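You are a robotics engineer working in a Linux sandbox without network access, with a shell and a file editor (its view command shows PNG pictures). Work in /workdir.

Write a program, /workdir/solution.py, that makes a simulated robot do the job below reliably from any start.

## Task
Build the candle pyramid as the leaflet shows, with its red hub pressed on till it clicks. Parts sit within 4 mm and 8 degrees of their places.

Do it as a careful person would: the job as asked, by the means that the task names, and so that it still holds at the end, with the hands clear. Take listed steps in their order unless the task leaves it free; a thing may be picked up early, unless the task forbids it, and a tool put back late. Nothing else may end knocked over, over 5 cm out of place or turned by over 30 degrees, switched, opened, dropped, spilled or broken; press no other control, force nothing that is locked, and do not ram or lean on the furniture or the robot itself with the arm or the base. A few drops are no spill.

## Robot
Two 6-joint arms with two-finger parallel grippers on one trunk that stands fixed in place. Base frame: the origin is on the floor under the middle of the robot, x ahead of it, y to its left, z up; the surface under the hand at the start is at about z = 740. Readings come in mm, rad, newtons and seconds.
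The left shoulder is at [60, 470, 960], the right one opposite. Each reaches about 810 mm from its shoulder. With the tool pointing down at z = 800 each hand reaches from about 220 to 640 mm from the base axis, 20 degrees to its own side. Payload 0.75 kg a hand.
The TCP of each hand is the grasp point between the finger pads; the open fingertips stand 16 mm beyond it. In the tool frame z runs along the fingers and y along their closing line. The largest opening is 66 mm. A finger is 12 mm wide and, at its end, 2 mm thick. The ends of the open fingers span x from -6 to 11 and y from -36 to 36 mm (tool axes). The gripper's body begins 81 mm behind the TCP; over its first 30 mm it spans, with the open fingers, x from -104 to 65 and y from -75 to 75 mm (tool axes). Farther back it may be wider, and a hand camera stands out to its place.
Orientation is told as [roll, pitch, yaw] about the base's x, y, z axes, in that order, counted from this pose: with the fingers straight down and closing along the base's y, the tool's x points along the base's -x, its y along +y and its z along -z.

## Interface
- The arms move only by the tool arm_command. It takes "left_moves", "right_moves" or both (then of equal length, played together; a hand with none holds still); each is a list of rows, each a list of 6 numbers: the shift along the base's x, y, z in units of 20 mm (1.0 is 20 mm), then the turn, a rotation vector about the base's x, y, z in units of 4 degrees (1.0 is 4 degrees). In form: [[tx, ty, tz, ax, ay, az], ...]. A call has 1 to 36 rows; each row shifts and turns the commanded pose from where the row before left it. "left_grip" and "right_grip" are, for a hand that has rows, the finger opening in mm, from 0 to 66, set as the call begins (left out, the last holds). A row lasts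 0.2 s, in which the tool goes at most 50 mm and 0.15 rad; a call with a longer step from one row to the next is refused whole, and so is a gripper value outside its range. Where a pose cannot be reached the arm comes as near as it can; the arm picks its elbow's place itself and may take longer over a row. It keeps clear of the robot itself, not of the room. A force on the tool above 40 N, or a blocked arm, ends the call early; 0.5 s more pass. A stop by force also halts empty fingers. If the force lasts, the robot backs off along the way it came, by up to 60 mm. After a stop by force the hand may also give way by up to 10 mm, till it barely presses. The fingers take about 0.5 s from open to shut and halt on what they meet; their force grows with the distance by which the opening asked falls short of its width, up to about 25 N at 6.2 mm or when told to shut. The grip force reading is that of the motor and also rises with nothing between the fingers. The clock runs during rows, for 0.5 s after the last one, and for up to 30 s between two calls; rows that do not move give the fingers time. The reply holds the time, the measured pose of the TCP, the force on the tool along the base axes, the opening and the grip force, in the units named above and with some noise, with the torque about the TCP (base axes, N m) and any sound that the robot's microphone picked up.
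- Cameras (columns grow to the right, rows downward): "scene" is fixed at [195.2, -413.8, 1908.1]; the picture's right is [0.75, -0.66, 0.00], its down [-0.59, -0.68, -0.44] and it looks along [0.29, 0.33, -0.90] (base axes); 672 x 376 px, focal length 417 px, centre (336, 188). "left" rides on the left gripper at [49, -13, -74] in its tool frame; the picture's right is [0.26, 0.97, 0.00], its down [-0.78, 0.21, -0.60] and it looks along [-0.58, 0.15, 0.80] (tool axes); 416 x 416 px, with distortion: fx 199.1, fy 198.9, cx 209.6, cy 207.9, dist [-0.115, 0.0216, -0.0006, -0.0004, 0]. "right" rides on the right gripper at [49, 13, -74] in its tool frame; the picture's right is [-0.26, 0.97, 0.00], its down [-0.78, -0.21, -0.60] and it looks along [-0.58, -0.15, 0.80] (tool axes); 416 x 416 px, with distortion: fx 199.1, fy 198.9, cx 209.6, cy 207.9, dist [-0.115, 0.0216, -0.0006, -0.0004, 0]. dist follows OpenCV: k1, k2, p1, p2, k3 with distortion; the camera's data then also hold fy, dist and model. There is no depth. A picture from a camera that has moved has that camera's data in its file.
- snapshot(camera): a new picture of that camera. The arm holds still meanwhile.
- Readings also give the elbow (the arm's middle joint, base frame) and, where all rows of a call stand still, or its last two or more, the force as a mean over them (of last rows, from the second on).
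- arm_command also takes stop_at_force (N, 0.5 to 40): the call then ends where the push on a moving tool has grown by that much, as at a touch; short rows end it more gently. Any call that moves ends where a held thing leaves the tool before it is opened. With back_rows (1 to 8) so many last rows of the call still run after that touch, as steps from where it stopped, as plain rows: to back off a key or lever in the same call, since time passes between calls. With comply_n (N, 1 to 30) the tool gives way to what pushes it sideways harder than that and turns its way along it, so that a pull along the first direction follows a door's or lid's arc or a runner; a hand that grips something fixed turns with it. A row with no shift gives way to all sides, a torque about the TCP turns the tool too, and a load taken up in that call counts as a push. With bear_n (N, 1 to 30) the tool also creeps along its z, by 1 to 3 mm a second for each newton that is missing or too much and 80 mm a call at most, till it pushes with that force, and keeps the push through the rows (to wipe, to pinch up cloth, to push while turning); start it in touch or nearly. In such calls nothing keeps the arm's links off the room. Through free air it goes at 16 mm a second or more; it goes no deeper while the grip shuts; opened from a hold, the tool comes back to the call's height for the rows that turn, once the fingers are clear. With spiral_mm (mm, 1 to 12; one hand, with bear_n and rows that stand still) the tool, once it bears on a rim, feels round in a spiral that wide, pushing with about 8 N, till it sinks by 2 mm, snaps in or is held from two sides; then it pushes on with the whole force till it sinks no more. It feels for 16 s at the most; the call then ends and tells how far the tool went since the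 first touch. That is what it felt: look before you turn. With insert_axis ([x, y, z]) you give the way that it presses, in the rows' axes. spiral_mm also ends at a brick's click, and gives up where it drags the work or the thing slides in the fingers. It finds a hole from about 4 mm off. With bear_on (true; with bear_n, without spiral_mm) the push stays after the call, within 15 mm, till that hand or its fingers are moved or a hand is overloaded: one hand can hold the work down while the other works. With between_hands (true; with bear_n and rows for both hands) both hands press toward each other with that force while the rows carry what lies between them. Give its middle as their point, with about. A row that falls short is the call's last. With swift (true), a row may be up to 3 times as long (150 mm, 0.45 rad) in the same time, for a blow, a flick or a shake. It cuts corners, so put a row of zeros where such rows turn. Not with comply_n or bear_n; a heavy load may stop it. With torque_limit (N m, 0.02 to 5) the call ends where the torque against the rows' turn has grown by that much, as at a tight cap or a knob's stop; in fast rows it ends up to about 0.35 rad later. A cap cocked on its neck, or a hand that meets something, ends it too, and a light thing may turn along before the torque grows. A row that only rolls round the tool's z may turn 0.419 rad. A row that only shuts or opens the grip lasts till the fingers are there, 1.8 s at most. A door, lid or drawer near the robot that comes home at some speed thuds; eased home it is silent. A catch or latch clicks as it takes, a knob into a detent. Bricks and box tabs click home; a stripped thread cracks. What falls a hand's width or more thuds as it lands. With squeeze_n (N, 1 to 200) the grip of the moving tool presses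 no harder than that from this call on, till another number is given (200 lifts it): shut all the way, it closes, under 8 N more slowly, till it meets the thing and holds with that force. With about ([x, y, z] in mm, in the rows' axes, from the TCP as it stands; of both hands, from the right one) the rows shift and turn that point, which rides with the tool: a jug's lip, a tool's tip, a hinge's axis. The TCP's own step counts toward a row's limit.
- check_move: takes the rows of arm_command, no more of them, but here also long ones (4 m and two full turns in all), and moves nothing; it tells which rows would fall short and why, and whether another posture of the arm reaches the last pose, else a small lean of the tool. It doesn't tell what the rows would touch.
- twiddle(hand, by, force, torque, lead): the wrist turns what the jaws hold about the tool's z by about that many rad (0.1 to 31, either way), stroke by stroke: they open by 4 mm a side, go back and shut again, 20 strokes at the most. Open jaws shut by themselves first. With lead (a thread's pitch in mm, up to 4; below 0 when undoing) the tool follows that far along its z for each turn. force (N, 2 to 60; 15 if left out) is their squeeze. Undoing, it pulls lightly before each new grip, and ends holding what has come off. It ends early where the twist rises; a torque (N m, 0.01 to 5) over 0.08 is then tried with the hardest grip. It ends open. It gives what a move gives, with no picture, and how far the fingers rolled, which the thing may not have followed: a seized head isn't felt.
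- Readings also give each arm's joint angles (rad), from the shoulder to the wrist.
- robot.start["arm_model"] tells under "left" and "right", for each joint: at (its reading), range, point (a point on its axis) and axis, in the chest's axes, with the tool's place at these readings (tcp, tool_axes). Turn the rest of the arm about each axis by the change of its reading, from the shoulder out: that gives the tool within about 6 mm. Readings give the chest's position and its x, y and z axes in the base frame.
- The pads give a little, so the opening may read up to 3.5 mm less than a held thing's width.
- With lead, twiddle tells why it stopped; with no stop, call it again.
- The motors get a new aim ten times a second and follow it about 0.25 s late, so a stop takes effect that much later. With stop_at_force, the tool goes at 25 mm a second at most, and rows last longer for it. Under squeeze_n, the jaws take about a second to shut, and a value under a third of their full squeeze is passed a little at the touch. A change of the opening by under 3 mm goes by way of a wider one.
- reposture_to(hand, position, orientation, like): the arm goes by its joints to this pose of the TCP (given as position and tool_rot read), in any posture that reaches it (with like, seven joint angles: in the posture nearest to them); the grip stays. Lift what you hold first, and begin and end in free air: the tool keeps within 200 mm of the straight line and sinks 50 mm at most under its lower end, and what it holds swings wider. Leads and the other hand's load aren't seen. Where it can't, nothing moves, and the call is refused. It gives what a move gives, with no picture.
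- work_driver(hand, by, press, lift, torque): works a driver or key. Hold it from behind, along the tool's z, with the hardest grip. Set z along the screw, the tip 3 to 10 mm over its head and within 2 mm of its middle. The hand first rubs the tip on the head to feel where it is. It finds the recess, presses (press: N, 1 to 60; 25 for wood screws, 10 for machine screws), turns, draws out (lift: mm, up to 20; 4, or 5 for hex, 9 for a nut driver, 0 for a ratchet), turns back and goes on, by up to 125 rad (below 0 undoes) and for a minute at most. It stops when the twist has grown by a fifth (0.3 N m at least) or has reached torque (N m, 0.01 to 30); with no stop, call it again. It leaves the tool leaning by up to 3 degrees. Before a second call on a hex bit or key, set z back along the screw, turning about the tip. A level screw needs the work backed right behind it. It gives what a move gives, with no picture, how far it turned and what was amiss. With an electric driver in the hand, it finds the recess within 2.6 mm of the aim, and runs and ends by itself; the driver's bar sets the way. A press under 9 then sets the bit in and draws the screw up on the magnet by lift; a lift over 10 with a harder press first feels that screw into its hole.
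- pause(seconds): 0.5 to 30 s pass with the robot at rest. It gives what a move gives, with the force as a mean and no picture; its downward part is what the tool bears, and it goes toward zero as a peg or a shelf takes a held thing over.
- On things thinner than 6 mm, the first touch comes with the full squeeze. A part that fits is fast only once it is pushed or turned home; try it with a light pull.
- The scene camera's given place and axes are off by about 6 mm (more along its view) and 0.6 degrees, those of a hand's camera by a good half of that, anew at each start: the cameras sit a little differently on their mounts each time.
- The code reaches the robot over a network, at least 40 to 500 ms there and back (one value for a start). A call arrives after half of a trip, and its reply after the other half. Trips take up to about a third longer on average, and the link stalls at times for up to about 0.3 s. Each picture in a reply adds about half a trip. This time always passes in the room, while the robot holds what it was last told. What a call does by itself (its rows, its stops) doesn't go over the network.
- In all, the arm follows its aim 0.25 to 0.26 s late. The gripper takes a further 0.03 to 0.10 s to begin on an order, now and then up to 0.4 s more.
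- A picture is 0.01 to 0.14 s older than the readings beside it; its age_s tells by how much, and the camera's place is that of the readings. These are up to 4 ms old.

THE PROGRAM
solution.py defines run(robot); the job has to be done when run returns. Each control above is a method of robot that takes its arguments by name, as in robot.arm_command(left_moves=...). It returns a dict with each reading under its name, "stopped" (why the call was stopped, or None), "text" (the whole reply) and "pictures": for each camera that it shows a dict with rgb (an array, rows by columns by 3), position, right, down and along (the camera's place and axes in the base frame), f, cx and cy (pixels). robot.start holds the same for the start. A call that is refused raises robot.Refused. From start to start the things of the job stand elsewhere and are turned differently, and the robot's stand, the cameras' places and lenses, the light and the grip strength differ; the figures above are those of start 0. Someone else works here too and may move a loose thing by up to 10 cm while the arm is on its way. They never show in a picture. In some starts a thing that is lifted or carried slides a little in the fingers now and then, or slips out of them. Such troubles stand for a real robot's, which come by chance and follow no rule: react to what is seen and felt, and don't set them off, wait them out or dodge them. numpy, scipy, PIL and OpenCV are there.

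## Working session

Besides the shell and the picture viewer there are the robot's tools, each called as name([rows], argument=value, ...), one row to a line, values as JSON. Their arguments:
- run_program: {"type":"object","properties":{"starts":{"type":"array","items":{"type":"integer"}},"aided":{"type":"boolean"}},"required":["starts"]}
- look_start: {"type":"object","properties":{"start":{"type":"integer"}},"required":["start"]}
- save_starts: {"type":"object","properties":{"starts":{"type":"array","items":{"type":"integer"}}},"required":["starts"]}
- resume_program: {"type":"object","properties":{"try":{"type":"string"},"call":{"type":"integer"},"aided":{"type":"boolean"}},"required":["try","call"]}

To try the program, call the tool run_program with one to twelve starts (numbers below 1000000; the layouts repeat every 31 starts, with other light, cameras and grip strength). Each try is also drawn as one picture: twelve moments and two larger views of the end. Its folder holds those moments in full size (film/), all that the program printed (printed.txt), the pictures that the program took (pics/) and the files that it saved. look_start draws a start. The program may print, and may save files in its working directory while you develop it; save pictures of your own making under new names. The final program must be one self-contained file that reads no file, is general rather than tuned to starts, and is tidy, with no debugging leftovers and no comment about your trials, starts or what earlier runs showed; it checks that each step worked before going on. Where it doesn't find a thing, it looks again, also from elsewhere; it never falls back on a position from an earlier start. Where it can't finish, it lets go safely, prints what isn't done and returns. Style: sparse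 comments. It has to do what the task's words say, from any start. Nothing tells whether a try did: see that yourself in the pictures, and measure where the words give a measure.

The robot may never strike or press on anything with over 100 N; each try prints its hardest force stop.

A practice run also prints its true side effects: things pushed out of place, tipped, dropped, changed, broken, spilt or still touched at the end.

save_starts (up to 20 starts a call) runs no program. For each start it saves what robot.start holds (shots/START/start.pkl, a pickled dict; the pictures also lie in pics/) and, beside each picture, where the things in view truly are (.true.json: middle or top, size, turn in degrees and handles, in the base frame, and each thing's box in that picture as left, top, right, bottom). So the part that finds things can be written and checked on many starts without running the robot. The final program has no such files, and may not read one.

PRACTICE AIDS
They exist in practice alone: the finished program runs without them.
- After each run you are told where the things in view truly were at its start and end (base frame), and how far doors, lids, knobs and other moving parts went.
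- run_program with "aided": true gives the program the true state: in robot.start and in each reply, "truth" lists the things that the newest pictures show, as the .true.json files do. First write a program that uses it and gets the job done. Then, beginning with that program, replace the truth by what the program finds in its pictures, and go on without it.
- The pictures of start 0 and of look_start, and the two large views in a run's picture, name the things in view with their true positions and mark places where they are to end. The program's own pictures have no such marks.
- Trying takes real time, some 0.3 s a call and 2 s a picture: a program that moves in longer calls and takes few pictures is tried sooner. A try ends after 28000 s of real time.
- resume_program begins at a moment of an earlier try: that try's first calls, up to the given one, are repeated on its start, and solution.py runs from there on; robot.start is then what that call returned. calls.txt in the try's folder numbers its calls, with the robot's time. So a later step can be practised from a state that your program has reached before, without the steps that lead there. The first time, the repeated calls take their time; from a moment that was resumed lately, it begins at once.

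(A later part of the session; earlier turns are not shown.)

```bash
cd /workdir; cat src/h_motion.py
```

```text
# ---------------------------------------------------------------- moving

JOINT_COST = vec(450, 450, 350, 170, 200, 130)
OPEN = 66


class Trouble(Exception):
    """A step that did not work and has to be tried in another way."""


def within_limits(q):
    return ((q > JOINT_LOW) & (q < JOINT_HIGH)).all(-1)


def combinations(*values):
    return [a.ravel() for a in np.meshgrid(*values, indexing="ij")]


def joint_line(a, b, step):
    count = int(norm((b - a) * JOINT_COST) / step) + 1
    return a + (b - a) * np.arange(1, count + 1)[:, None] / count


class Mover(Eyes):
    def __init__(self, robot):
        super().__init__(robot)
        self.random = np.random.default_rng(0)
        self.last = robot.start
        self.floor, self.heard = TABLE_Z, ""
        self.unrest = 0.0
        self.table = np.zeros((1, 3))

    def other(self, arm):
        return self.arms[OTHER[arm.name]]

    def call(self, control, **arguments):
        self.last = getattr(self.robot, control)(**arguments)
        self.heard += str(self.last.get("heard") or "")
        for arm in self.arms.values():
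            arm.read(self.last)
        return self.last

    def check_holds(self):
        for arm in self.arms.values():
            body = arm.held
            if body and arm.width < min(0.4 * PARTS[body.kind].thickness, 4):
                arm.held = None
                self.lose(body)
                raise Trouble(f"the {body.kind} slipped out")

    def look(self, name, bodies=None):
        pic = self.develop(name, self.robot.snapshot(camera=name)["pictures"][name])
        self.study(pic, bodies)
        return pic

    def distances(self, points, far, ignore):
        """How far each point is from the things and the robot's stand, exact up to its own limit."""
        solids = [(body.shape, body.pose) for body in self.bodies if body.shape and body not in ignore]
        low, high = points.min(0) - 100, points.max(0) + 100
        for shape, pose in solids + [(STAND, Pose())]:
            centre = pose(shape.centre)
            if norm(centre - np.clip(centre, low, high)) < shape.radius:
                d = points - centre
                near = np.flatnonzero(np.einsum("ij,ij->i", d, d) < np.maximum(shape.radius + far, 0) ** 2)
                far[near] = shape.distance(pose.local(points[near]), far[near])
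        return far

    def clearance(self, arm, q, width=None, load=None, ignore=(), cap=40.0, partner=True, fine=False):
        """For each row of joint angles, the room between this arm and everything else, up to a cap.

        For fine work the fingertips' room counts several times, since their place is known best.
        """
        if load is None and arm.held:
            load = arm.held.shape, arm.held.local
        centres, radii = arm.balls(q, arm.width if width is None else width, load)
        points, radii = centres.reshape(-1, 3), np.tile(radii, len(q))
        other = self.other(arm)
        far = self.distances(points, np.minimum(points[:, 2] - self.floor, cap + radii), [*ignore, arm.held, partner or other.held])
        if partner:
            low, high = points.min(0) - 100, points.max(0) + 100
            theirs, sizes = other.balls(other.q[None], other.width)
            for centre, size in zip(theirs[0][sizes > 5], sizes[sizes > 5] + 20):
                if norm(centre - np.clip(centre, low, high)) < size:
                    d = points - centre
                    far = np.minimum(far, np.sqrt(np.einsum("ij,ij->i", d, d)) - size)
        return ((far - radii) * (np.maximum(7 / radii, 1) if fine else 1)).reshape(len(q), -1).min(1)

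    def play(self, arm, path, free=True, settle=1, **options):
        """Runs one arm along a path of joint readings; tells whether it ran to the end."""
        start = arm.settled()
        rows = [row.tolist() for row in arm.rows(path)] + [[0] * 6] * settle
        for first in range(0, len(rows), 36):
            reply = self.call("arm_command", **{arm.name + "_moves": rows[first:first + 36]}, **options)
            if reply["stopped"] or "out of reach" in reply["text"]:
                arm.aim, arm.way = arm.q + arm.sag, np.zeros(6)
                arm.command = arm.read_pose(arm.aim)
                arm.lead_cov[:, 0, 0] += 0.01 ** 2
                self.check_holds()
                return False
        self.check_holds()
        if free:
            arm.learn_lead(start)
        return True

    def grip(self, arm, width, **options):
        return self.call("arm_command", **{arm.name + "_moves": [[0] * 6], arm.name + "_grip": float(width)}, **options)

    def line(self, arm, goal, step):
        """Joint readings along the straight way to a pose."""
        start = arm.pose_at(arm.settled())
        twist = start.twist_to(goal)
        count = int(max(norm(twist[:3]), 250 * norm(twist[3:])) / step) + 1
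        path = np.array([arm.solve(start.moved(twist * k / count)) for k in range(1, count + 1)])
        if (np.abs(np.diff([arm.q, *path], axis=0)) > 1).any() or (path[:, 2] < 0.3).any():
            raise Trouble("out of reach")
        return path

    def slide(self, arm, goal, step=20, **options):
        return self.play(arm, self.line(arm, goal, step), **options)

    def reach(self, arm, goal, tolerance=0.8, point=(0, 0, 0), step=15, weights=vec(1, 1, 1)):
        """Slides to a pose and corrects until a point of the tool is there."""
        for k in range(7):
            if norm((arm.pose(point) - goal(point)) * weights) < tolerance * (1 + 0.15 * k) and norm(rotvec(arm.pose.R @ goal.R.T)) < DEG:
                break
            if not self.slide(arm, goal, step):
                raise Trouble("the arm was stopped")

    def lower(self, arm, goal, step, wobble=0.0):
        """Slides into contact; the wrist may circle meanwhile to work a peg into its hole."""
        path = self.line(arm, goal, step)
        phase = np.arange(len(path)) * 1.1
        size = wobble / HAND * np.minimum(np.arange(len(path))[::-1] / 3, 1)
        sideways = size * np.sin(phase) / np.sin(path[:, 4])
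        path[:, 3:] += np.column_stack([sideways, size * np.cos(phase), -sideways * np.cos(path[:, 4])])
        return self.play(arm, path, free=False)

    def relax(self, arm):
        """Takes the strain out of an arm that presses on something."""
        arm.aim, arm.way = arm.q + arm.sag, np.zeros(6)
        self.play(arm, [arm.q], free=False, settle=0)

    def route(self, arm, goal, margin=25):
        """Corners of a free way through joint space: out of the clutter at both ends, and over it between them."""
        ends = np.array([arm.q, goal])
        room, tools = self.clearance(arm, ends), arm.pose_at(ends)

        def free(*corners):
            q = np.vstack([joint_line(a, b, 15) for a, b in zip(corners, corners[1:])])
            steps = norm((q[:, None] - ends) * JOINT_COST, axis=2)
            need = np.minimum((np.minimum(room * 0.7, room) - 1 + 0.04 * steps).min(1), margin)
            floor = np.minimum((tools.p[:, 2] - 15 + 0.08 * steps).min(1), TABLE_Z + 170)
            return (arm.pose_at(q).p[:, 2] >= floor).all() and (self.clearance(arm, q, cap=margin + 1) >= need).all()

        if free(*ends):
            return [goal]
        sides = []
        for end, tool in zip(ends, tools):
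            back, home, away = (unit(way * (1, 1, 0)) for way in (-tool.R[:, 2], arm.shoulder - tool.p, tool.p - self.base.pose.p))
            outs = [arm.solve(tool.shifted(EZ * up + far * way)) for up, far, way in (
                (70, 0, back), (50, 45, back), (10, 50, back), (30, 0, back), (140, 0, back), (60, 100, back),
                (40, 70, home), (100, 120, home), (30, 50, away), (110, 80, away), (15, 30, away))]
            sides.append([[end, out] for out in outs if within_limits(out) and np.abs(out - end).max() < 1 and free(end, out)] + [[end]])
        for attempt in range(200):
            mine, theirs = sides[attempt % 2], sides[1 - attempt % 2]
            if attempt < 8:
                way, step = mine[0], vec(0, -0.18, 0, 0, 0, 0) * (attempt // 2)
            else:
                way = mine[self.random.integers(len(mine))]
                step = ((arm.ready - way[-1]) * self.random.uniform(-0.2, 1) + self.random.normal(0, 0.2, 6)) * self.random.uniform(0.2, 1)
            corner = np.clip(way[-1] + step, JOINT_LOW, JOINT_HIGH)
            if free(way[-1], corner):
                mine.append(way + [corner])
                for other in (theirs[-1], min(theirs, key=lambda other: norm((other[-1] - corner) * JOINT_COST))):
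                    if free(corner, other[-1]):
                        way = (mine[-1] + other[::-1])[::1 - 2 * (attempt % 2)]
                        for k in range(len(way) - 2, 0, -1):
                            if free(way[k - 1], way[k + 1]):
                                del way[k]
                        return way[1:]
        return None

    def travel(self, arm, goal, **options):
        """Goes to a posture; the other arm makes way if need be."""
        other = self.other(arm)
        (mine,), sizes = arm.balls(goal[None], OPEN)
        (theirs,), their_sizes = other.balls(other.q[None], OPEN)
        corners = (norm(mine[:, None] - theirs, axis=2) - sizes[:, None] - their_sizes).min() > 70 and self.route(arm, goal)
        if not corners:
            self.park(other)
            corners = self.route(arm, goal)
        self.follow(arm, corners, **options)

    def follow(self, arm, corners, **options):
        if not corners:
            raise Trouble("no free way")
        path = [arm.q]
        for corner in corners:
            path += [*joint_line(path[-1], corner, 42), corner]
        if not self.play(arm, np.array(path[1:]), **options):
            raise Trouble("the arm was stopped")

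    def park(self, arm):
        """Takes an arm to its rest; the other one goes first if it is in the way."""
        if np.abs(arm.q - arm.ready).max() > 0.1:
            other, corners = self.other(arm), self.route(arm, arm.ready)
            if not corners:
                self.follow(other, self.route(other, other.ready))
            self.follow(arm, corners or self.route(arm, arm.ready))

    def viewpoints(self, arm, target, distances, slopes, azimuths=np.arange(0, 360, 15) * DEG):
        """Joint angles at which the hand's camera faces a point, with the distance and direction of each view."""
        distance, slope, azimuth, roll = combinations(distances, slopes, azimuths, np.arange(-180, 180, 30) * DEG)
        sight = unit(vec(-0.22, 0, 1))
        R = tool_axes(azimuth, np.pi / 2 - slope, roll)
        direction = R[..., 2]
        R = R @ turn_onto(sight, EZ)
        q = arm.solve(Pose(target - direction * distance[:, None] - R @ arm.camera.local.p, R))
        ok = within_limits(q)
        return q[ok], distance[ok], direction[ok]

    def travel_to_best(self, arm, q, cost, room=30):
        """Goes to the cheapest of these postures that is free and can be got to."""
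        q = q[np.argsort(cost + norm((q - arm.q) * JOINT_COST, axis=1) / 1500)[:600]]
        for first in range(0, len(q), 50):
            batch = q[first:first + 50]
            for goal in batch[self.clearance(arm, batch, OPEN) > room][:2]:
                corners = self.route(arm, goal)
                if corners:
                    return self.follow(arm, corners, **{arm.name + "_grip": OPEN})
        raise Trouble("no place for the camera")

    def view(self, arm, target, distance, slope, azimuth=None):
        """Takes the hand's camera as near to the given view as it can get."""
        q, distances, directions = self.viewpoints(arm, target, distance * vec(1, 1.3, 1.7, 2.3), slope + vec(0, -15, 15, -30, 30) * DEG)
        cost = np.log(distances / distance) * 1.5 + np.abs(np.arcsin(-directions[:, 2]) - slope)
        if azimuth is not None:
            cost += np.abs(wrap(np.arctan2(directions[:, 1], directions[:, 0]) - azimuth)) * np.cos(slope)
        self.travel_to_best(arm, q, cost)

    def in_sight(self, arm, q, points):
        """How well the hand's camera sees each point from each posture, from 0 to 1."""
        cameras = arm.pose_at(q) * arm.camera.local
        local = cameras.inv()(points)
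        rays = points - cameras.p[:, None]
        x, y, z = np.moveaxis(arm.pose_at(q).inv()(points) - arm.camera.local.p, -1, 0)
        below_fingers = x > -0.5 * z
        over_stand = rays[..., 2] * (STAND_EDGE[0] - cameras.p[:, :1]) > rays[..., 0] * (STAND_EDGE[1] - cameras.p[:, 2:])
        framed = np.abs(local[..., :2]).max(-1) < local[..., 2]
        return (below_fingers & framed & (over_stand | (cameras.p[:, :1] > STAND_EDGE[0]))) * np.clip(2.6 - norm(rays, axis=2) / 220, 0, 1)

    def search(self, bodies, views):
        """Takes pictures from one place after another until these bodies are surely known."""
        grid = np.column_stack(combinations(np.arange(200, 740, 40.0), np.arange(-700, 600, 40.0), [TABLE_Z + 20]))
        need = np.ones(len(grid))
        kinds = [kind for kind in COUNTS if any(body.kind == kind for body in bodies)]
        for count in range(views):
            unsure = [body for body in bodies if not body.sure]
            if not unsure:
                break
            self.floor = max([TABLE_Z] + [rest.top for rest in RESTS for body in unsure if body.lost and rest.kind == body.kind != "leaflet"])
            weight = need * (0.02 + any(body.lost for body in unsure))
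            for body in unsure:
                for clue in [body] if body.shape else [rack for rack in self.of_kind("rack") if rack.shape is RACKS.get(body.kind, False)]:
                    spread = 100 if body.lost else 30
                    weight += need ** 0.3 * 3 * np.exp(-0.5 * (norm(grid - clue.pose(clue.shape.centre), axis=1) / spread) ** 2)
            options = []
            for arm in self.arms.values():
                if not arm.held:
                    targets = grid[self.random.choice(len(grid), 12, p=weight ** 2 / (weight ** 2).sum())]
                    q = np.vstack([self.viewpoints(arm, target, vec(300, 400), vec(50, 70) * DEG)[0] for target in targets])
                    q = self.random.permutation(q)[:500]
                    q = q[(arm.pose_at(q).p[:, 2] > self.floor + 50) & (arm.pose_at(q).p[:, 1] * arm.sign < 0)]
                    if len(q):
                        options.append((arm, q, -2 * np.log(self.in_sight(arm, q, grid) @ weight + 1e-3)))
            try:
                arm, q, cost = min(options, key=lambda option: option[2].min())
                self.travel_to_best(arm, q, cost)
                need *= 1 - 0.75 * self.in_sight(arm, arm.q[None], grid)[0]
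                self.discover(self.look(arm.name), kinds)
            except (Trouble, ValueError):
                self.floor = TABLE_Z
                for arm in self.arms.values():
                    self.park(arm)
        self.floor = TABLE_Z

    def survey(self):
        """Finds all things: the large ones from the scene camera, then the rest from the hands' cameras."""
        self.floor = max(rest.top for rest in RESTS if rest.kind != "leaflet")
        for name, arm in self.arms.items():
            self.study(self.develop(name, self.robot.start["pictures"][name]))
            self.play(arm, [arm.q - vec(0, 0.12, 0, 0, 0, 0)])
            self.park(arm)
        self.discover(self.look("scene"), LANDMARKS)
        for arm in self.arms.values():
            self.view(arm, vec(450, -50, TABLE_Z) if self.base.lost else self.base.pose.p, 350, 60 * DEG)
            self.discover(self.look(arm.name))
            self.park(arm)
        self.search(self.of_kind("base", "leaflet", *STEPS), 9)
        self.search(self.bodies, 2)
        if not all(body.sure for body in self.of_kind(*STEPS)):
            self.thorough = True
            self.search(self.of_kind(*STEPS), 8)
        self.place_racks()
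        known = [body.pose(body.shape.corners)[:, :2] for body in self.bodies if body.sure]
        if known:
            self.table = ConvexHull(np.vstack(known)).equations

    def place_racks(self):
        """A row of pillars or candles tells where its rack is, even where little of the rack shows."""
        for kind, middle in ROW_MIDDLES.items():
            row = sorted((body.pose.p * (1, 1, 0) for body in self.of_kind(kind) if body.sure), key=lambda p: -p[1])
            if len(row) == 3 and abs(norm(row[2] - row[0]) - 90) < 8:
                pose = Pose(row[1] + EZ * TABLE_Z, rot_z(heading(row[2] - row[0]))) * Pose((-middle, 0, 0))
                rack = min(self.of_kind("rack"), key=lambda rack: rack.trust - (rack.shape is RACKS[kind]) - 2 * (norm(rack.pose.p - pose.p) < 70))
                if rack.lost or rack.shape is not RACKS[kind] or norm(rack.pose.p - pose.p) > 12:
                    self.log("rack placed", kind, rack.pose.p.round(), pose.p.round(), rack.trust)  #DEV
                    rack.put(None, pose, variances((5, 5, 1), (0.3, 0.3, 2)))
                    rack.shape, rack.trust = RACKS[kind], 0.4
```

```bash
cd /workdir; cat src/i_plan.py
```

```text
# ---------------------------------------------------------------- grips and seats

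BACK_OFF, HOVER = 45, 18


def backed(distance):
    return Pose((0, 0, -distance))


def turned(angle):
    return Pose(R=rot_z(angle))


class Part:
    """How a kind of part is held and where it sits.

    A hold is (point, finger depth beyond it, tilts of the tool, cost, roll about x).  Rolled holds serve to shift a
    part that no plain hold gets at.  `entry` is how far the part goes into its seat.
    """

    def __init__(self, shape, thickness, opening, turns, holds, host=None, seats=(), entry=0.0, rise=None, azimuths=(0,)):
        self.thickness, self.opening, self.host, self.seats = thickness, opening, host, list(seats)
        self.entry, self.rise = entry, (rise or entry) + HOVER
        self.period = 2 * np.pi / turns if turns < 24 else 0
        self.turns = turned(np.arange(turns) * 2 * np.pi / turns)
        # A vane may be let go a little rolled, since it sinks back.
        self.releases = Pose([(0, 0, 0), (0, -0.7, 0.7)], rot_x(vec(0, -11) * DEG)) if shape is VANE else self.turns
        rows = [(*point, depth, tilt, flip, roll, azimuth, cost) for point, depth, tilts, cost, roll in holds
                for tilt, flip, azimuth in itertools.product(tilts, (0, 1), azimuths)]
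        *point, depth, tilt, flip, roll, azimuth, costs = np.array(rows).T
        costs += 0.3 * ((np.minimum(np.abs(tilt), 100) - 40) / 30) ** 2 + 0.4 * (tilt < 0) + 0.5 * flip
        R = rot_x(roll * DEG) @ tool_axes(azimuth * DEG, tilt * DEG, flip * np.pi)
        grips = Pose(np.transpose(point) - R @ PAD + R[..., 2] * depth[:, None], R)
        balls = hand_balls(opening)[hand_balls(opening)[:, 2] < -60]
        room = [(shape.distance(points, np.full(len(balls), 99.0)) - balls[:, 3]).min() for points in grips(balls[:, :3])]
        free = np.array(room) > 1
        self.grips, self.costs, self.plain = grips[free], costs[free], roll[free] == 0


def on_axis(height, depth, tilts, cost=0.0):
    return (0, 0, height), depth, tilts, cost, 0


ASKEW = (45, 60, 75, 90, 115, 135)
PARTS = dict(
    base=Part(BASE, 15, 40, 3, [on_axis(32, 6, (15, 30, 45))], azimuths=range(0, 120, 15)),
    turntable=Part(TURNTABLE, 13, 40, 24, [on_axis(88, 7, (35, 50, 65, 80)), on_axis(70, 7, (50, 65, 80), 0.15)], "base", [Pose((0, 0, 20))], 20),
    tree=Part(TREE, 27, 46, 24, [on_axis(22, 5, (15, 30, *ASKEW))], "turntable", [Pose((*xy, 29.7)) for xy in TREE_HOLES], 7.3),
    pillar=Part(PILLAR, 13, 34, 24, [on_axis(z, 7, (30, 45, 60, 75), (z - 70) / 200) for z in (70, 105, 130)] + [on_axis(105, 2.5, ASKEW, 1)],
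                "base", [Pose((*xy, 8)) for xy in PILLAR_HOLES], 12),
    yoke=Part(YOKE, 12, 30, 3, [((0, r, 5.5), 0.5, (20, 30, 40, 50), 0, 0) for r in (34, 44)], "base", [Pose((0, 0, 170))], 12, 60, [-90]),
    candle=Part(CANDLE, 12, 34, 24, [on_axis(52, 7, (15, 30, 45, 60, 75)), on_axis(48, 2, ASKEW, 1)],
                "base", [Pose((*xy, 23.8)) for xy in CUPS], 12.7),
    hub=Part(HUB, 62.5, OPEN, 24, [on_axis(16, 6, (30, 45, 60, 75))], "turntable", [Pose((0, 0, 195))], 13),
    vane=Part(VANE, 8, 19, 1, [((x, 0, 5), 0, range(-60, 61, 15), (x / 19) ** 2, 0) for x in (3, 12, 21)]
              + [((x, 0, 4.6), 3, range(-48, 49, 12), 1 + abs(off) / 30, flat + off) for x in (11, 24) for flat in (0, 90, 180, 270)
                 for off in (-30, -18, -6, 6, 18, 30)], "hub", SLOTS, 16.4))


def strain(q, spare=0.0):
    """A cost for joints near their limits, infinite beyond them."""
    margin = np.minimum(q - JOINT_LOW, JOINT_HIGH - q)
    cost = np.maximum(1 - margin / vec(0.2, 0.2, 0.6, 0.4, 0.3, 0.4), 0) ** 2 @ vec(1, 1, 2, 1, 1, 1)
    return np.where((margin > -spare).all(-1), cost, np.inf)


def cheapest(options):
    """The option (cost, ...) with the least finite cost, or None."""
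    return min((option for option in options if np.isfinite(option[0])), key=lambda option: option[0], default=None)


class Planner(Mover):
    turns = 0

    def access(self, arm, body, poses, grips, rise, wanted=True):
        """Costs [pose, grip] of holding a body there, with room to leave upward with it and backward without it.

        A hand that would be tucked under the vanes is hard to get out, which costs extra.
        """
        part = PARTS[body.kind]
        tools = poses[:, None] * grips
        stations = [tools * backed(BACK_OFF * s) for s in (0, 0.4, 1)] + [tools.shifted(EZ * rise * s) for s in (0.5, 1) if rise]
        q = np.array([arm.solve(station) for station in stations])
        spare, least = (0.04, 1) if body is arm.held else (0, 3)
        cost = np.where(wanted & (np.ptp(q, axis=0) < 0.9).all(-1), strain(q, spare).max(0), np.inf)
        cost += norm((q[0] - arm.ready) * JOINT_COST, axis=-1) / 1500 + self.random.random(cost.shape) * self.unrest
        room = np.full(cost.shape, 12.0)
        for k, station in enumerate(q):
            ok = np.isfinite(cost) & (room > least)
            if ok.any():
                width = part.opening if k < 3 else part.thickness
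                room[ok] = np.minimum(room[ok], self.clearance(arm, station[ok], width, False, [body], 12, False, True))
        cost = np.where(room > least, cost + (1 - room / 12) ** 2, np.inf)
        ok = np.isfinite(cost) & (tools.p[..., 2] < TABLE_Z + 150)
        if ok.any() and self.seated("vane"):
            overhead = [self.clearance(arm, arm.solve(tools[ok].shifted(EZ * up)), None, False, [body], 20, False) for up in (75, 110, 150)]
            cost[ok] += np.clip(20 - np.min(overhead, 0), 0, 30) / 7
        return cost

    def takings(self, arm, body, pose=None, wanted=True):
        """For each grip, the cost of taking a body with it and the tool's pose on the body."""
        part = PARTS[body.kind]
        cost = self.access(arm, body, (pose or body.pose) * part.turns, part.grips, 40, wanted)
        return cost.min(0) + part.costs, part.turns[cost.argmin(0)] * part.grips

    def settings(self, arm, body, goal, rise, wanted=True):
        """For each grip, or the one that the body is held with, the cost of setting it at a goal and its pose there."""
        part = PARTS[body.kind]
        grips = body.local.inv()[None] if body is arm.held else part.grips
        if goal.p[2] > TABLE_Z + 100:
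            wanted = wanted & (np.abs(grips.R[:, 2, 1]) < 0.25) & (grips.R[:, 2, 2] < 0.3)
        cost = self.access(arm, body, goal * part.turns, grips, rise, wanted)
        return cost.min(0), goal * part.turns[cost.argmin(0)]

    def release(self, arm, place):
        """The cost and the pose of letting go at a place on the table."""
        poses = place * PARTS[arm.held.kind].releases
        cost = self.access(arm, arm.held, poses, arm.held.local.inv()[None], 30)[:, 0] + norm(poses.p - place.p, axis=1)
        return cost.min(), poses[cost.argmin()]

    def taking(self, bodies):
        """The easiest way to take up one of these bodies, as (cost, arm, body, grip)."""
        for plain in (True, False):
            best = cheapest((costs.min() + 0.5 * body.failures, arm, body, grips[costs.argmin()]) for arm in self.arms.values()
                            for body in bodies for costs, grips in [self.takings(arm, body, None, PARTS[body.kind].plain == plain)])
            if best:
                return best
        return None

    @contextlib.contextmanager
    def supposing(self, angle=0.0, due=None, gone=(), empty=None):
        """Plans as if the rotor were turned, the pyramid built up to a body that is due, some bodies gone or a hand empty."""
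        states = {node: dict(vars(node)) for node in [*self.bodies, *self.arms.values()]}
        if empty:
            empty.held = None
        self.rotor.local = turned(angle) * self.rotor.local
        for body in gone:
            body.shape = None
        for kind in STEPS[:STEPS.index(due.kind) + (due.kind == "vane")] if due else ():
            for body, seat in zip([body for body in self.of_kind(kind) if not body.seat and body is not due], self.free_seats(kind)):
                body.parent, body.local, body.seat = self.host(kind), seat, seat
        try:
            yield
        finally:
            for node, state in states.items():
                vars(node).update(state)

    def next_step(self):
        return next((kind for kind in STEPS if self.free_seats(kind)), None)

    def loose(self, *kinds):
        return [body for body in self.of_kind(*kinds) if not body.seat and not body.lost]

    def blocker(self, body):
        """The loose part that keeps both hands from this one, if there is one."""
        others = sorted(set(self.loose(*STEPS)) - {body}, key=lambda other: norm(other.pose(other.shape.centre) - body.pose.p))
        for k, other in enumerate(others[:5]):
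            with self.supposing(gone=others[:k + 1]):
                if self.taking([body]) or self.shoving(body):
                    return other
        return None

    def seatings(self, body, wanted):
        """Costs of seating a body with each wanted grip of each arm, as {(arm, seat, turn of the rotor): costs}."""
        costs, tried = {}, set()
        for angle in sorted(np.arange(-160, 181, 20) * DEG, key=abs) if self.can_turn(body.kind) else [0]:
            effort = (0.4 + 0.6 * self.turns) * bool(angle) + 0.2 * abs(angle)
            with self.supposing(angle):
                for (arm, grips), seat in itertools.product(wanted.items(), self.free_seats(body.kind)):
                    direction = arm, round((heading(seat.p) + angle) / DEG) % 360
                    if np.any(grips) and direction not in tried:
                        tried.add(direction)
                        goal = self.host(body.kind).pose * seat
                        costs[arm, seat, angle] = self.settings(arm, body, goal, PARTS[body.kind].rise, grips)[0] + effort
        return costs

    def can_turn(self, kind):
        return kind == "tree" or kind == "vane" and bool(self.seated(kind))

    def plan(self, kind, sources):
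        """For each seat that can be filled, the best way as (cost, arm, body, grip, seat, turn of the rotor)."""
        takings = {(arm, body): self.takings(arm, body, None, PARTS[kind].plain) for arm in self.arms.values() for body in sources}
        wanted = {arm: np.isfinite([takings[arm, body][0] for body in sources]).any(0) for arm in self.arms.values()}
        options = []
        for (arm, seat, angle), setting in self.seatings(sources[0], wanted).items():
            for body in sources:
                total = takings[arm, body][0] + setting + 0.5 * body.failures + 3 * bool(body.seat)
                options.append((total.min(), arm, body, takings[arm, body][1][total.argmin()], seat, angle))
        plans = [cheapest(option for option in options if option[4] is seat) for seat in self.free_seats(kind)]
        return [plan for plan in plans if plan]

    def twisting(self, arm, angle):
        """The best grip for turning the rotor by its column, as (cost, arm, grip)."""
        rotor, part = self.rotor, PARTS["turntable"]
        grips = part.turns[:, None] * part.grips
        cost, start = np.broadcast_to(part.costs, grips.p.shape[:-1]), arm.solve(rotor.pose * grips)
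        for share in (0, 0.5, 1.1):
            with self.supposing(angle * share):
                cost = cost + self.access(arm, rotor, rotor.pose * part.turns, part.grips, 0, np.isfinite(cost)) / 2
                cost[np.abs(arm.solve(rotor.pose * grips) - start).max(-1) > 2.2] = np.inf
        return cost.min(), arm, grips[np.unravel_index(cost.argmin(), cost.shape)]

    def nudging(self, arm, angle):
        """The best way for shut fingers to push a seated vane round, as (cost, arm, poses of the tool)."""
        way = np.sign(angle)
        gaps = [heading(vane.pose.R[:, 0]) - way * 30 * DEG for vane in self.seated("vane")]
        gap, azimuth, tilt, roll = combinations(gaps, np.arange(-90, 91, 30) * DEG, vec(15, 30, 45) * DEG, np.arange(4) * np.pi / 2)
        arcs = np.linspace(0, angle + way * 14 * DEG, 7)
        tools = Pose(self.hub.pose((0, 0, 33)) + 100 * level(gap + arcs[:, None]), tool_axes(azimuth, tilt, roll)) * Pose((-1, 0, 16))
        stations = [(arcs[k], arm.solve(tools[k] * backed(back))) for k, back in ((0, 0), (6, 0), (2, 0), (4, 0), (0, 60), (6, 60))]
        q = np.array([station for _, station in stations])
        cost = np.where((np.ptp(q, axis=0) < 1.2).all(-1), strain(q).max(0) + norm((q[0] - arm.ready) * JOINT_COST, axis=-1) / 1000, np.inf)
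        room = np.full(len(cost), 12.0)
        for arc, station in stations:
            ok = np.isfinite(cost) & (room > 5)
            with self.supposing(arc):
                room[ok] = np.minimum(room[ok], self.clearance(arm, station[ok], 0, False, (), 12, False) if ok.any() else 0)
        cost = np.where(room > 5, cost + 2 * (1 - room / 12) ** 2 + self.random.random(len(cost)) * self.unrest, np.inf)
        return cost.min(), arm, tools[:, cost.argmin()]

    def room_around(self, body, poses, cap):
        """The room between a body at each pose and the other things; none beyond the part of the table that they span."""
        points = poses(body.shape.skin)
        room = self.distances(points.reshape(-1, 3), np.full(points.size // 3, float(cap)), [body]).reshape(points.shape[:-1]).min(-1)
        return room * ((points[..., :2] @ self.table[:, :2].T + self.table[:, 2]).max((-2, -1)) < 10)

    def stopovers(self, arm, body, grips):
        """Free places on the table for a part, each with the costs of putting it there with these grips and seating it later."""
        part, places, draw = PARTS[body.kind], [], np.random.default_rng(self.setbacks)
        needs = dict.fromkeys(self.arms.values(), np.full(len(part.costs), np.inf))
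        with self.supposing(due=None if body.kind == self.next_step() else body, empty=arm):
            for (taker, _, _), costs in self.seatings(body, dict.fromkeys(needs, part.plain)).items():
                needs[taker] = np.minimum(needs[taker], costs + part.costs)
        rests = [rest for rest in RESTS if rest.kind == body.kind and rest.on_table]
        as_held = Pose(-EZ * (body.shape.corners @ body.pose.R[2]).min(), body.pose.R)
        for poses in ([rest.pose for rest in rests if not rest.rare], [rest.pose for rest in rests], [as_held]):
            for pose in poses:
                count = 1500 if len(part.turns.p) > 3 else 10000
                spots = Pose(draw.uniform((250, -400, TABLE_Z), (580, 560, TABLE_Z), (count, 3)), rot_z(draw.uniform(0, 2 * np.pi, count))) * pose
                spots = spots[self.distances(spots(body.shape.centre[None])[:, 0], np.full(count, 30.0), [body]) > 22]
                cost = strain(arm.solve(spots[:, None, None] * part.releases[::4, None] * grips)).min((1, 2))
                spots, cost = spots[np.isfinite(cost)], cost[np.isfinite(cost)]
                cost += np.min([(strain(taker.solve(spots[:, None, None] * part.turns[::4, None] * part.grips[need < 20])) + need[need < 20])
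                                .min((1, 2), initial=20) for taker, need in needs.items()], 0)
                cost += np.maximum(250 - norm(spots.p - self.base.pose.p, axis=1), 0) / 40 + draw.random(len(cost))
                spots = spots[np.argsort(cost)]
                for first in range(0, len(cost), 40):
                    if sum(costs.min() < 6 for costs, _ in places) > 5 or len(places) > 150:
                        break
                    places += self.rated(arm, body, grips, spots[first:first + 40], needs)
            if places:
                break
        return sorted(places, key=lambda place: place[0].min())[:10]

    def rated(self, arm, body, grips, spots, needs):
        """Those stopovers at which there is room for the part and the hand."""
        part, room = PARTS[body.kind], self.room_around(body, spots, 50)
        spots, room = spots[room > 14], room[room > 14]
        if not len(room):
            return []
        costs = self.access(arm, body, (spots[:, None] * part.releases).flat(), grips, 30).reshape(len(room), -1, len(grips.p)).min(1)
        with self.supposing(due=body, empty=arm):
            onward = np.min([(self.access(taker, body, (spots[:, None] * part.turns).flat(), part.grips, 40, need < 20) + need)
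                             .reshape(len(room), -1).min(1, initial=16) for taker, need in needs.items()], 0)
        return [(cost, spot) for cost, spot in zip(costs + (onward - room / 50)[:, None], spots) if np.isfinite(cost.min())]

    def site_cost(self, pose):
        """How awkward it is for the two arms to build on a base that stands here."""
        left, right = (norm((pose.p - self.arms[name].shoulder)[:2]) for name in HANDS)
        askew = abs(wrap(heading(pose.R[:, 0]) - 30 * DEG, 120 * DEG))
        cups = pose(np.column_stack([CUPS, np.zeros(3)]))
        far_cup = norm((cups[cups[:, 1].argmax()] - self.arms["left"].shoulder)[:2])
        hand_over = np.interp(left, (675, 705), (0, 3.5))
        return hand_over + np.maximum(vec(left - 560, right - 590, far_cup - 685, askew / DEG - 15), 0) @ (1 / vec(50, 40, 15, 12))

    def base_sites(self):
        """The best free places for the base, each with a cost."""
        places = []
        for x, y in zip(*combinations(np.arange(340, 600, 10.0), np.arange(-220, 140, 10.0))):
            place = min((Pose((x, y, TABLE_Z), rot_z(yaw * DEG)) for yaw in (30, 42)), key=self.site_cost)
            room = self.room_around(self.base, place, 40)
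            if room > 10:
                places.append((self.site_cost(place) + 2 * (1 - room / 40) ** 2, place))
        return sorted(places, key=lambda place: place[0])[:12]

    def shoving(self, body):
        """A way for shut fingertips to push a lying vane to where it can be taken, as (cost, arm, pose, stroke)."""
        if body.kind != "vane" or body.pose.tilt() < 15 * DEG:
            return None
        azimuth, tilt, roll = combinations(np.arange(-80, 81, 10) * DEG, np.arange(10, 56, 5) * DEG, np.arange(4) * np.pi / 2)
        hands = Pose(R=tool_axes(azimuth, tilt, roll)) * Pose(-PAD)
        middle = body.pose((52, 0, 4))
        skin = body.pose(body.shape.skin) - middle
        options = []
        for angle, length in itertools.product((0, 12, 60, 90, 120, 168, 180, 192, 240, 270, 300, 348), (35, 60)):
            way = level(heading(body.pose.R[:, 0]) + angle * DEG)
            moved = [body.pose.shifted(way * length * share) for share in (0, 0.3, 0.6, 1)]
            rooms = [self.room_around(body, pose, 20) for pose in moved]
            gap = 20 - (skin[np.abs(skin @ cross(EZ, way)) < 8] @ way).min()
            start, stroke = hands.shifted(vec(*(middle - gap * way)[:2], TABLE_Z + 3)), way * (length + 16)
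            for arm in self.arms.values() if min(rooms[1:]) >= min(rooms[0], 4) else ():
                q = np.array([arm.solve(start.shifted(step)) for step in (0, stroke / 2, stroke, 35 * EZ, stroke + 35 * EZ)])
                cost = strain(q, 0.02).max(0) + tilt / 2
                best = np.argsort(cost)[:min(np.isfinite(cost).sum(), 60)]
                if len(best):
                    room = np.min([self.clearance(arm, station[best], 0, False, [body], 12, False) for station in q], 0)
                    cost = np.where(room > -1, cost[best] - room / 4, np.inf)
                    if np.isfinite(cost.min()):
                        gain = np.subtract(*[min(norm(pose((20, 0, 0)) - taker.shoulder) for taker in self.arms.values()) for pose in moved[::3]])
                        onward = min(30 - gain / 5 if gain > 15 else np.inf, *[self.takings(taker, body, moved[-1])[0].min() for taker in self.arms.values()])
                        options.append((cost.min() + onward - rooms[-1] / 10, arm, start[best[cost.argmin()]], stroke))
        return cheapest(options)

    def watch(self, arm, target, points, distance=150, across=None):
        """Brings a free hand's camera to where it sees most of these points, if need be across another line of sight."""
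        q, distances, directions = self.viewpoints(arm, target, distance * vec(1, 1.3, 1.8, 2.4), vec(20, 35, 50) * DEG)
        cost = np.log(distances) + np.abs(directions[:, 2] + 0.5) + 0.5 * strain(q) + self.random.random(len(q)) * self.unrest
        if across is not None:
            cost += 1.5 * (directions @ unit(across * (1, 1, 0))) ** 2
        worker = self.other(arm)
        scene = [(worker.shape, worker.pose), *worker.solids(arm.name)]
        scene += [(body.shape, body.pose) for body in self.bodies if not body.lost and body is not worker.held]
        cameras = arm.pose_at(q) * arm.camera.local
        for point in points:
            rays = cameras.p - point
            local = (cameras.inv() * Pose(point)).p
            hidden = np.abs(local[:, :2]).max(1) > 0.95 * local[:, 2]
            hidden |= cast(scene, point, rays / norm(rays, axis=1, keepdims=True))[0] < distances
            own = [(shape, arm.camera.local.inv()) for shape in (fingers(OPEN - 6), hand_body(OPEN))]
            hidden |= cast(own, np.zeros(3), local / norm(local, axis=1, keepdims=True))[1] >= 0
            cost += 4 / len(points) * hidden
        self.travel_to_best(arm, q, cost, 22)
```

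```bash
cd /workdir; cat src/j_handle.py
```

```text
# ---------------------------------------------------------------- handling

def rack_follows(before, after, top, held):
    """Whether the rack around a point has kept its place in a hand's pictures, although the hand has risen."""
    points = top + np.column_stack(combinations(np.arange(-60, 61, 3.0), np.arange(-90, 91, 3.0), [0]))
    views = (before, points), (after, points), (after, (after.pose * before.pose.inv())(points))
    was, stays, follows = (pic.lookup(pic.chance(RACK) + pic.chance(WOOD), at[None])[0] for pic, at in views)
    seen = np.all([pic.lookup(pic.chance(BLACK), at[None], 1.0)[0] < 0.3 for pic, at in views], 0)
    for rays in (at - after.pose.p for _, at in views[1:]):
        seen &= cast([(held.shape, held.pose)], after.pose.p, rays / norm(rays, axis=1, keepdims=True))[1] < 0
    return np.abs(was - follows)[seen].sum() + 8 < 0.6 * np.abs(was - stays)[seen].sum()


class Handler(Planner):
    def confirm(self, arm, body):
        """Looks at a body and makes sure that it is still about where it was."""
        pic = self.look(arm.name, [body])
        if body in pic.fits and pic.fits[body].count > 25 and pic.fits[body].support < 0.4 and not body.seat or body.lost:
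            self.lose(body)
            self.discover(pic, [body.kind])
            raise Trouble(f"the {body.kind} is not where it was")
        return pic

    def approach(self, arm, body, grip, tolerance):
        """Brings the open fingers around a body."""
        self.travel(arm, arm.solve(body.pose * grip * backed(BACK_OFF)), **{arm.name + "_grip": PARTS[body.kind].opening})
        if not body.seat:
            body.loosen(variances((2, 2, 0.3), (0.3, 0.3, 2)))
        for distance in (14, 0):
            self.confirm(arm, body)
            self.reach(arm, body.pose * grip * backed(distance), tolerance + distance / 10)

    def pick(self, arm, body, grip):
        part = PARTS[body.kind]
        self.tag = "pick " + body.kind  #DEV
        self.approach(arm, body, grip, 0.8)
        before = self.confirm(arm, body)
        self.log("at grip", arm.pose.twist_to(body.pose * grip))  #DEV
        if norm(arm.pose.p - (body.pose * grip).p) > 1.3:
            self.reach(arm, body.pose * grip, 1)
        self.grip(arm, 0, squeeze_n=6)
        self.grip(arm, 0, squeeze_n=200)
        self.log("closed", arm.width, arm.pose.twist_to(body.pose * grip))  #DEV
        if not -4 < arm.width - part.thickness < 6.5:
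            self.let_go(arm, part.opening)
            self.lose(body)
            raise Trouble(f"the {body.kind} is not in the grip")
        local, place, racked = arm.pose.inv() * body.pose, body.pose, body.kind in RACKS and not body.seat and body.pose.tilt() < 8 * DEG
        across = np.round(grip.R[:, 1] * 0.75) if body.kind == "vane" else grip.R[:, 1]
        centred = Pose(R=turn_onto(local.R @ across, EY) @ local.R)
        contact = grip(PAD)
        body.put(arm, centred.shifted(local(contact) * (1, 0, 1) - centred(contact)), variances(0, 0))
        body.seat, body.trust, arm.held = None, 0.8, body
        self.unsettle(arm, 1.0, 2.0)
        start = arm.pose
        if racked:
            self.slide(arm, self.aim(arm, Pose(place.p, turn_onto(place.R[:, 2], EZ) @ place.R), 3), 1.5, free=False, settle=0)
        self.slide(arm, arm.pose.shifted(EZ * 38), 5, free=False)
        was = body.local  #DEV
        after = self.look(arm.name, [body])
        self.log("lifted", arm.width, was.twist_to(body.local))  #DEV
        if racked and rack_follows(before, after, vec(*place.p[:2], TABLE_Z + RACKS[body.kind].corners[:, 2].max()), body):
            self.slide(arm, start, 3, free=False)
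            body.put(None, place, variances((4, 4, 1), (2, 2, 4)))
            arm.held = None
            self.let_go(arm, part.opening)
            raise Trouble(f"the {body.kind} sticks in its rack")

    def unsettle(self, arm, mm, degrees):
        """Allows for the held part having slid or swung between the fingers."""
        to_origin = lever(arm.held.local.p - PAD + 5 * EZ)
        arm.held.loosen(to_origin @ variances(mm * vec(1, 0.3, 1), degrees * vec(0.6, 1, 0.6)) @ to_origin.T)

    def let_go(self, arm, opening):
        self.grip(arm, opening, squeeze_n=200)
        self.slide(arm, arm.pose * backed(BACK_OFF), 8, free=False)

    def aim(self, arm, goal, height):
        """The tool's pose that holds its part this high over a goal."""
        part, body = PARTS[arm.held.kind], arm.held
        now = goal.inv() * body.pose
        turn = heading((turn_onto(now.R[:, 2], EZ) @ now.R)[:, 0])
        return (goal * turned(turn - wrap(turn, part.period) if part.period else turn) * body.local.inv()).shifted(EZ * height)

    def hover(self, arm, goal, rise):
        """Carries the held part to above a goal."""
        cost, poses = self.settings(arm, arm.held, goal, rise)
        if not np.isfinite(cost[0]):
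            raise Trouble("the place is out of reach")
        self.travel(arm, arm.solve((poses[0] * arm.held.local.inv()).shifted(EZ * rise)))
        self.unsettle(arm, 1.5, 2)

    def put_down(self, arm, places):
        """Sets the held part on the table, at the best of these (cost, pose)."""
        body = arm.held
        self.tag = "down " + body.kind  #DEV
        best = cheapest((cost + effort, place, pose) for cost, place in places for effort, pose in [self.release(arm, place)])
        if not best:
            raise Trouble("no place on the table")
        _, place, pose = best
        self.log("put down", body.kind, best[0], place.p.round(), place.tilt() / DEG)  #DEV
        self.hover(arm, pose, 30)
        self.look(arm.name)
        self.reach(arm, self.aim(arm, pose, 6), 1.5, body.local.p, 5)
        self.lower(arm, self.aim(arm, pose, -4), 1.5)
        self.relax(arm)
        sinking = turn_onto(body.pose.R[:, 2], place.R[:, 2])
        body.put(None, Pose((*body.pose.p[:2], place.p[2]), sinking @ body.pose.R), variances((4, 4, 1), (2, 2, 4)))
        arm.held = None
        self.let_go(arm, PARTS[body.kind].opening)
        self.confirm(arm, body)

    def shove(self, arm, body, start, stroke):
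        """Sweeps the shut fingertips over the table."""
        self.tag = "shove"  #DEV
        body.failures += 1
        on_body = body.pose.inv() * start
        self.travel(arm, arm.solve(start.shifted(35 * EZ)), **{arm.name + "_grip": 0})
        self.confirm(arm, body)
        self.reach(arm, (body.pose * on_body).shifted(12 * EZ), 3)
        self.confirm(arm, body)
        low = (body.pose * on_body).shifted(-4 * EZ)
        self.lower(arm, low, 3)
        self.log("down", arm.force, arm.pose.p - low.p)  #DEV
        self.lower(arm, low.shifted(stroke), 3)
        self.log("shoved", arm.force, stroke, arm.pose.p - low.p)  #DEV
        self.slide(arm, arm.pose.shifted(40 * EZ - 8 * unit(stroke)), 8, free=False)
        body.local = body.local.shifted(stroke - 16 * unit(stroke))
        self.lose(body)

    def inspect(self, arm):
        """Looks with both hands at the held part and at what it goes onto."""
        near = dict(tree=["turntable"], yoke=["turntable", "pillar"], hub=["turntable", "yoke"], vane=["turntable", "yoke", "hub", "vane"])
        bodies = [self.base, arm.held] + [body for body in self.of_kind(*near.get(arm.held.kind, ())) if body.seat]
        host = self.host(arm.held.kind)
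        fits = [self.look(name, bodies).fits.get(host) for name in (arm.name, OTHER[arm.name])]
        if any(fit and fit.bad for fit in fits) and not any(fit and fit.good for fit in fits):
            self.lose(self.base)
            raise Trouble("the pyramid is not where it was")

    def push(self, arm, seat, goal, wobble):
        """Lowers the held part toward a pose of the tool; gives the height over its seat that it is then seen at."""
        host = self.host(arm.held.kind)
        self.lower(arm, goal, max(0.5 if wobble else 1.5, norm(goal.p - arm.pose.p) / 30), wobble)
        self.unsettle(arm, 1.0, 1.5)
        self.base.loosen(variances((0.2, 0.2, 0), (0, 0, 0.1)))
        if host is not self.base or arm.held.kind == "yoke":
            self.sway(0.5, 3)
        self.inspect(arm)
        self.report(arm, host, seat, "pushed")  #DEV
        return (host.pose * seat).local(arm.held.pose.p)[2]

    def press_home(self, arm, seat, height):
        """Pushes a part that has entered its seat to the bottom, the hub until it clicks; tells whether it got there."""
        kind = arm.held.kind
        for beyond in (3, 8, 15, 24, 34) if kind == "hub" else (3, 8, 15):
            if self.clicked() if kind == "hub" else height < 1.3:
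                return True
            place = self.host(kind).pose * seat
            height = self.push(arm, seat, self.aim(arm, self.upright(place) if kind in ("hub", "vane") else place, -beyond), 1.0 * (beyond > 3))
        return height < 2.8 or kind == "hub" and self.clicked()

    def clicked(self):
        return "snap" in self.heard or "click" in self.heard

    def thread_yoke(self, arm, seat):
        """Lowers the yoke over the tip of the shaft, which may lean."""
        for height in (215, 213, 196):
            goal = self.aim(arm, self.base.pose * seat, 0)
            goal = goal.shifted(self.rotor.pose((0, 0, height)) - (goal * arm.held.local).p)
            self.reach(arm, goal, 1, arm.held.local.p, 5, vec(1, 1, 0.3))
            self.inspect(arm)
            self.report(arm, self.base, seat, "thread")  #DEV
        self.reach(arm, self.aim(arm, self.base.pose * seat, PARTS["yoke"].entry + 9), 2, arm.held.local.p, 3)

    def insert(self, arm, seat):
        body = arm.held
        part, host = PARTS[body.kind], self.host(body.kind)
        self.tag = "set " + body.kind  #DEV
        self.hover(arm, host.pose * seat, part.rise)
        target = (host.pose * seat)((0, 0, part.rise - HOVER))
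        skin = body.pose(body.shape.skin)
        near = np.exp(-norm(skin - target, axis=1) / (100 if body.kind == "yoke" else 30))
        points = [*self.random.choice(skin, 8, p=near / near.sum()), *target + 9 * level(np.arange(4) * np.pi / 2) + 3 * EZ]
        self.watch(self.other(arm), target, points, 220 if body.kind == "yoke" else 150, target - arm.camera.pose.p)
        self.inspect(arm)
        self.report(arm, host, seat, "far")  #DEV
        if body.kind == "yoke":
            self.thread_yoke(arm, seat)
        self.reach(arm, self.aim(arm, host.pose * seat, part.entry + 6), 2, body.local.p, 5)
        self.heard = ""
        for attempt in range(12):
            self.inspect(arm)
            self.report(arm, host, seat, "over")  #DEV
            stray = self.random.normal(0, 0.7 * (attempt > 3), 3) * (1, 1, 0)
            self.reach(arm, self.aim(arm, host.pose * seat, part.entry + 3).shifted(stray), 0.6, body.local.p, 5, vec(1, 1, 0.3))
            height = self.push(arm, seat, self.aim(arm, host.pose * seat, part.entry - 7).shifted(stray), 1.5 * (attempt > 0))
            if (height < part.entry - 2.5 or self.clicked()) and self.press_home(arm, seat, height):
                break
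            now = (host.pose * seat).local(body.pose.p)[2]
            self.slide(arm, arm.pose.shifted(EZ * (5 + max(part.entry - now, 0))), 5, free=False)
            self.unsettle(arm, 0.7, 1)
        else:
            raise Trouble(f"the {body.kind} does not go in")
        self.relax(arm)
        body.put(host, host.pose.inv() * body.pose, variances(1.5, 2))
        body.seat, body.trust, arm.held = seat, 0.4, None
        self.let_go(arm, part.opening)
        self.tag = "done " + body.kind  #DEV
        self.turns = 0
        if body.kind in (*ROTOR, "yoke"):
            self.sway(1, 4)
        for name in HANDS:
            self.look(name)
        self.log("sits", body.kind, "after", attempt + 1, seat.local(body.local.p), body.local.tilt() / DEG, body.trust)  #DEV

    def twist(self, arm, grip, angle):
        """Turns the rotor with a light grip on its column."""
        self.approach(arm, self.rotor, grip, 1.5)
        self.grip(arm, 0, squeeze_n=5)
        angles = np.linspace(0, angle, int(abs(angle) / DEG / 3) + 3)[1:]
        self.play(arm, arm.solve(self.base.pose * turned(angles) * self.rotor.local * grip), free=False, settle=3)
        self.relax(arm)
        self.let_go(arm, PARTS["turntable"].opening)

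    def nudge(self, arm, tools):
        """Dips the shut fingers between two vanes and takes them along an arc."""
        self.travel(arm, arm.solve(tools[0] * backed(60)), **{arm.name + "_grip": 0})
        self.look(arm.name)
        eased = tools[6].shifted(10 * unit(tools[5].p - tools[6].p))
        path = [arm.q]
        for tool in (tools[0] * backed(60), *tools, eased, eased * backed(60)):
            path += list(joint_line(path[-1], arm.solve(tool), 9))
        if not self.play(arm, np.array(path[1:]), free=False):
            raise Trouble("the arm was stopped")

    def turn_rotor(self, angle):
        self.tag = "turn"  #DEV
        by_vane = bool(self.seated("vane"))
        self.turns += 1
        for step in np.clip(angle, *vec(-1, 1) * (125 if by_vane else 80) * DEG) * vec(1, 0.75, 0.5, 0.3):
            best = cheapest((self.nudging if by_vane else self.twisting)(arm, step) for arm in self.arms.values() if not arm.held)
            if best:
                break
        else:
            raise Trouble("the rotor is out of reach")
        self.turns -= step != angle
        _, arm, way = best
        before = self.rotor.local  #DEV
        self.park(self.other(arm))
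        self.nudge(arm, way) if by_vane else self.twist(arm, way, step)
        self.rotor.local = turned(step) * self.rotor.local
        self.sway(1, 5)
        self.look(arm.name)
        self.log("turned", arm.name, step / DEG, before.twist_to(self.rotor.local))  #DEV

    def straighten(self):
        """Takes hold of a seated vane and brings the leaning rotor back over the middle, where it stays."""
        self.tag = "straighten"  #DEV
        taking = self.taking(self.seated("vane"))
        if not taking:
            return self.turn_rotor(30 * DEG)
        _, arm, body, grip = taking
        body.failures += 1
        self.approach(arm, body, grip, 1.2)
        self.grip(arm, 0, squeeze_n=6)
        self.reach(arm, arm.pose.shifted((self.upright(body.pose).p - body.pose.p) * (1, 1, 0)), 1.2, step=1.5)
        self.sway(1.5, 4, rotvec(turn_onto(self.rotor.local.R[:, 2], EZ))[:2])
        self.let_go(arm, PARTS["vane"].opening)
        self.look(arm.name)
```

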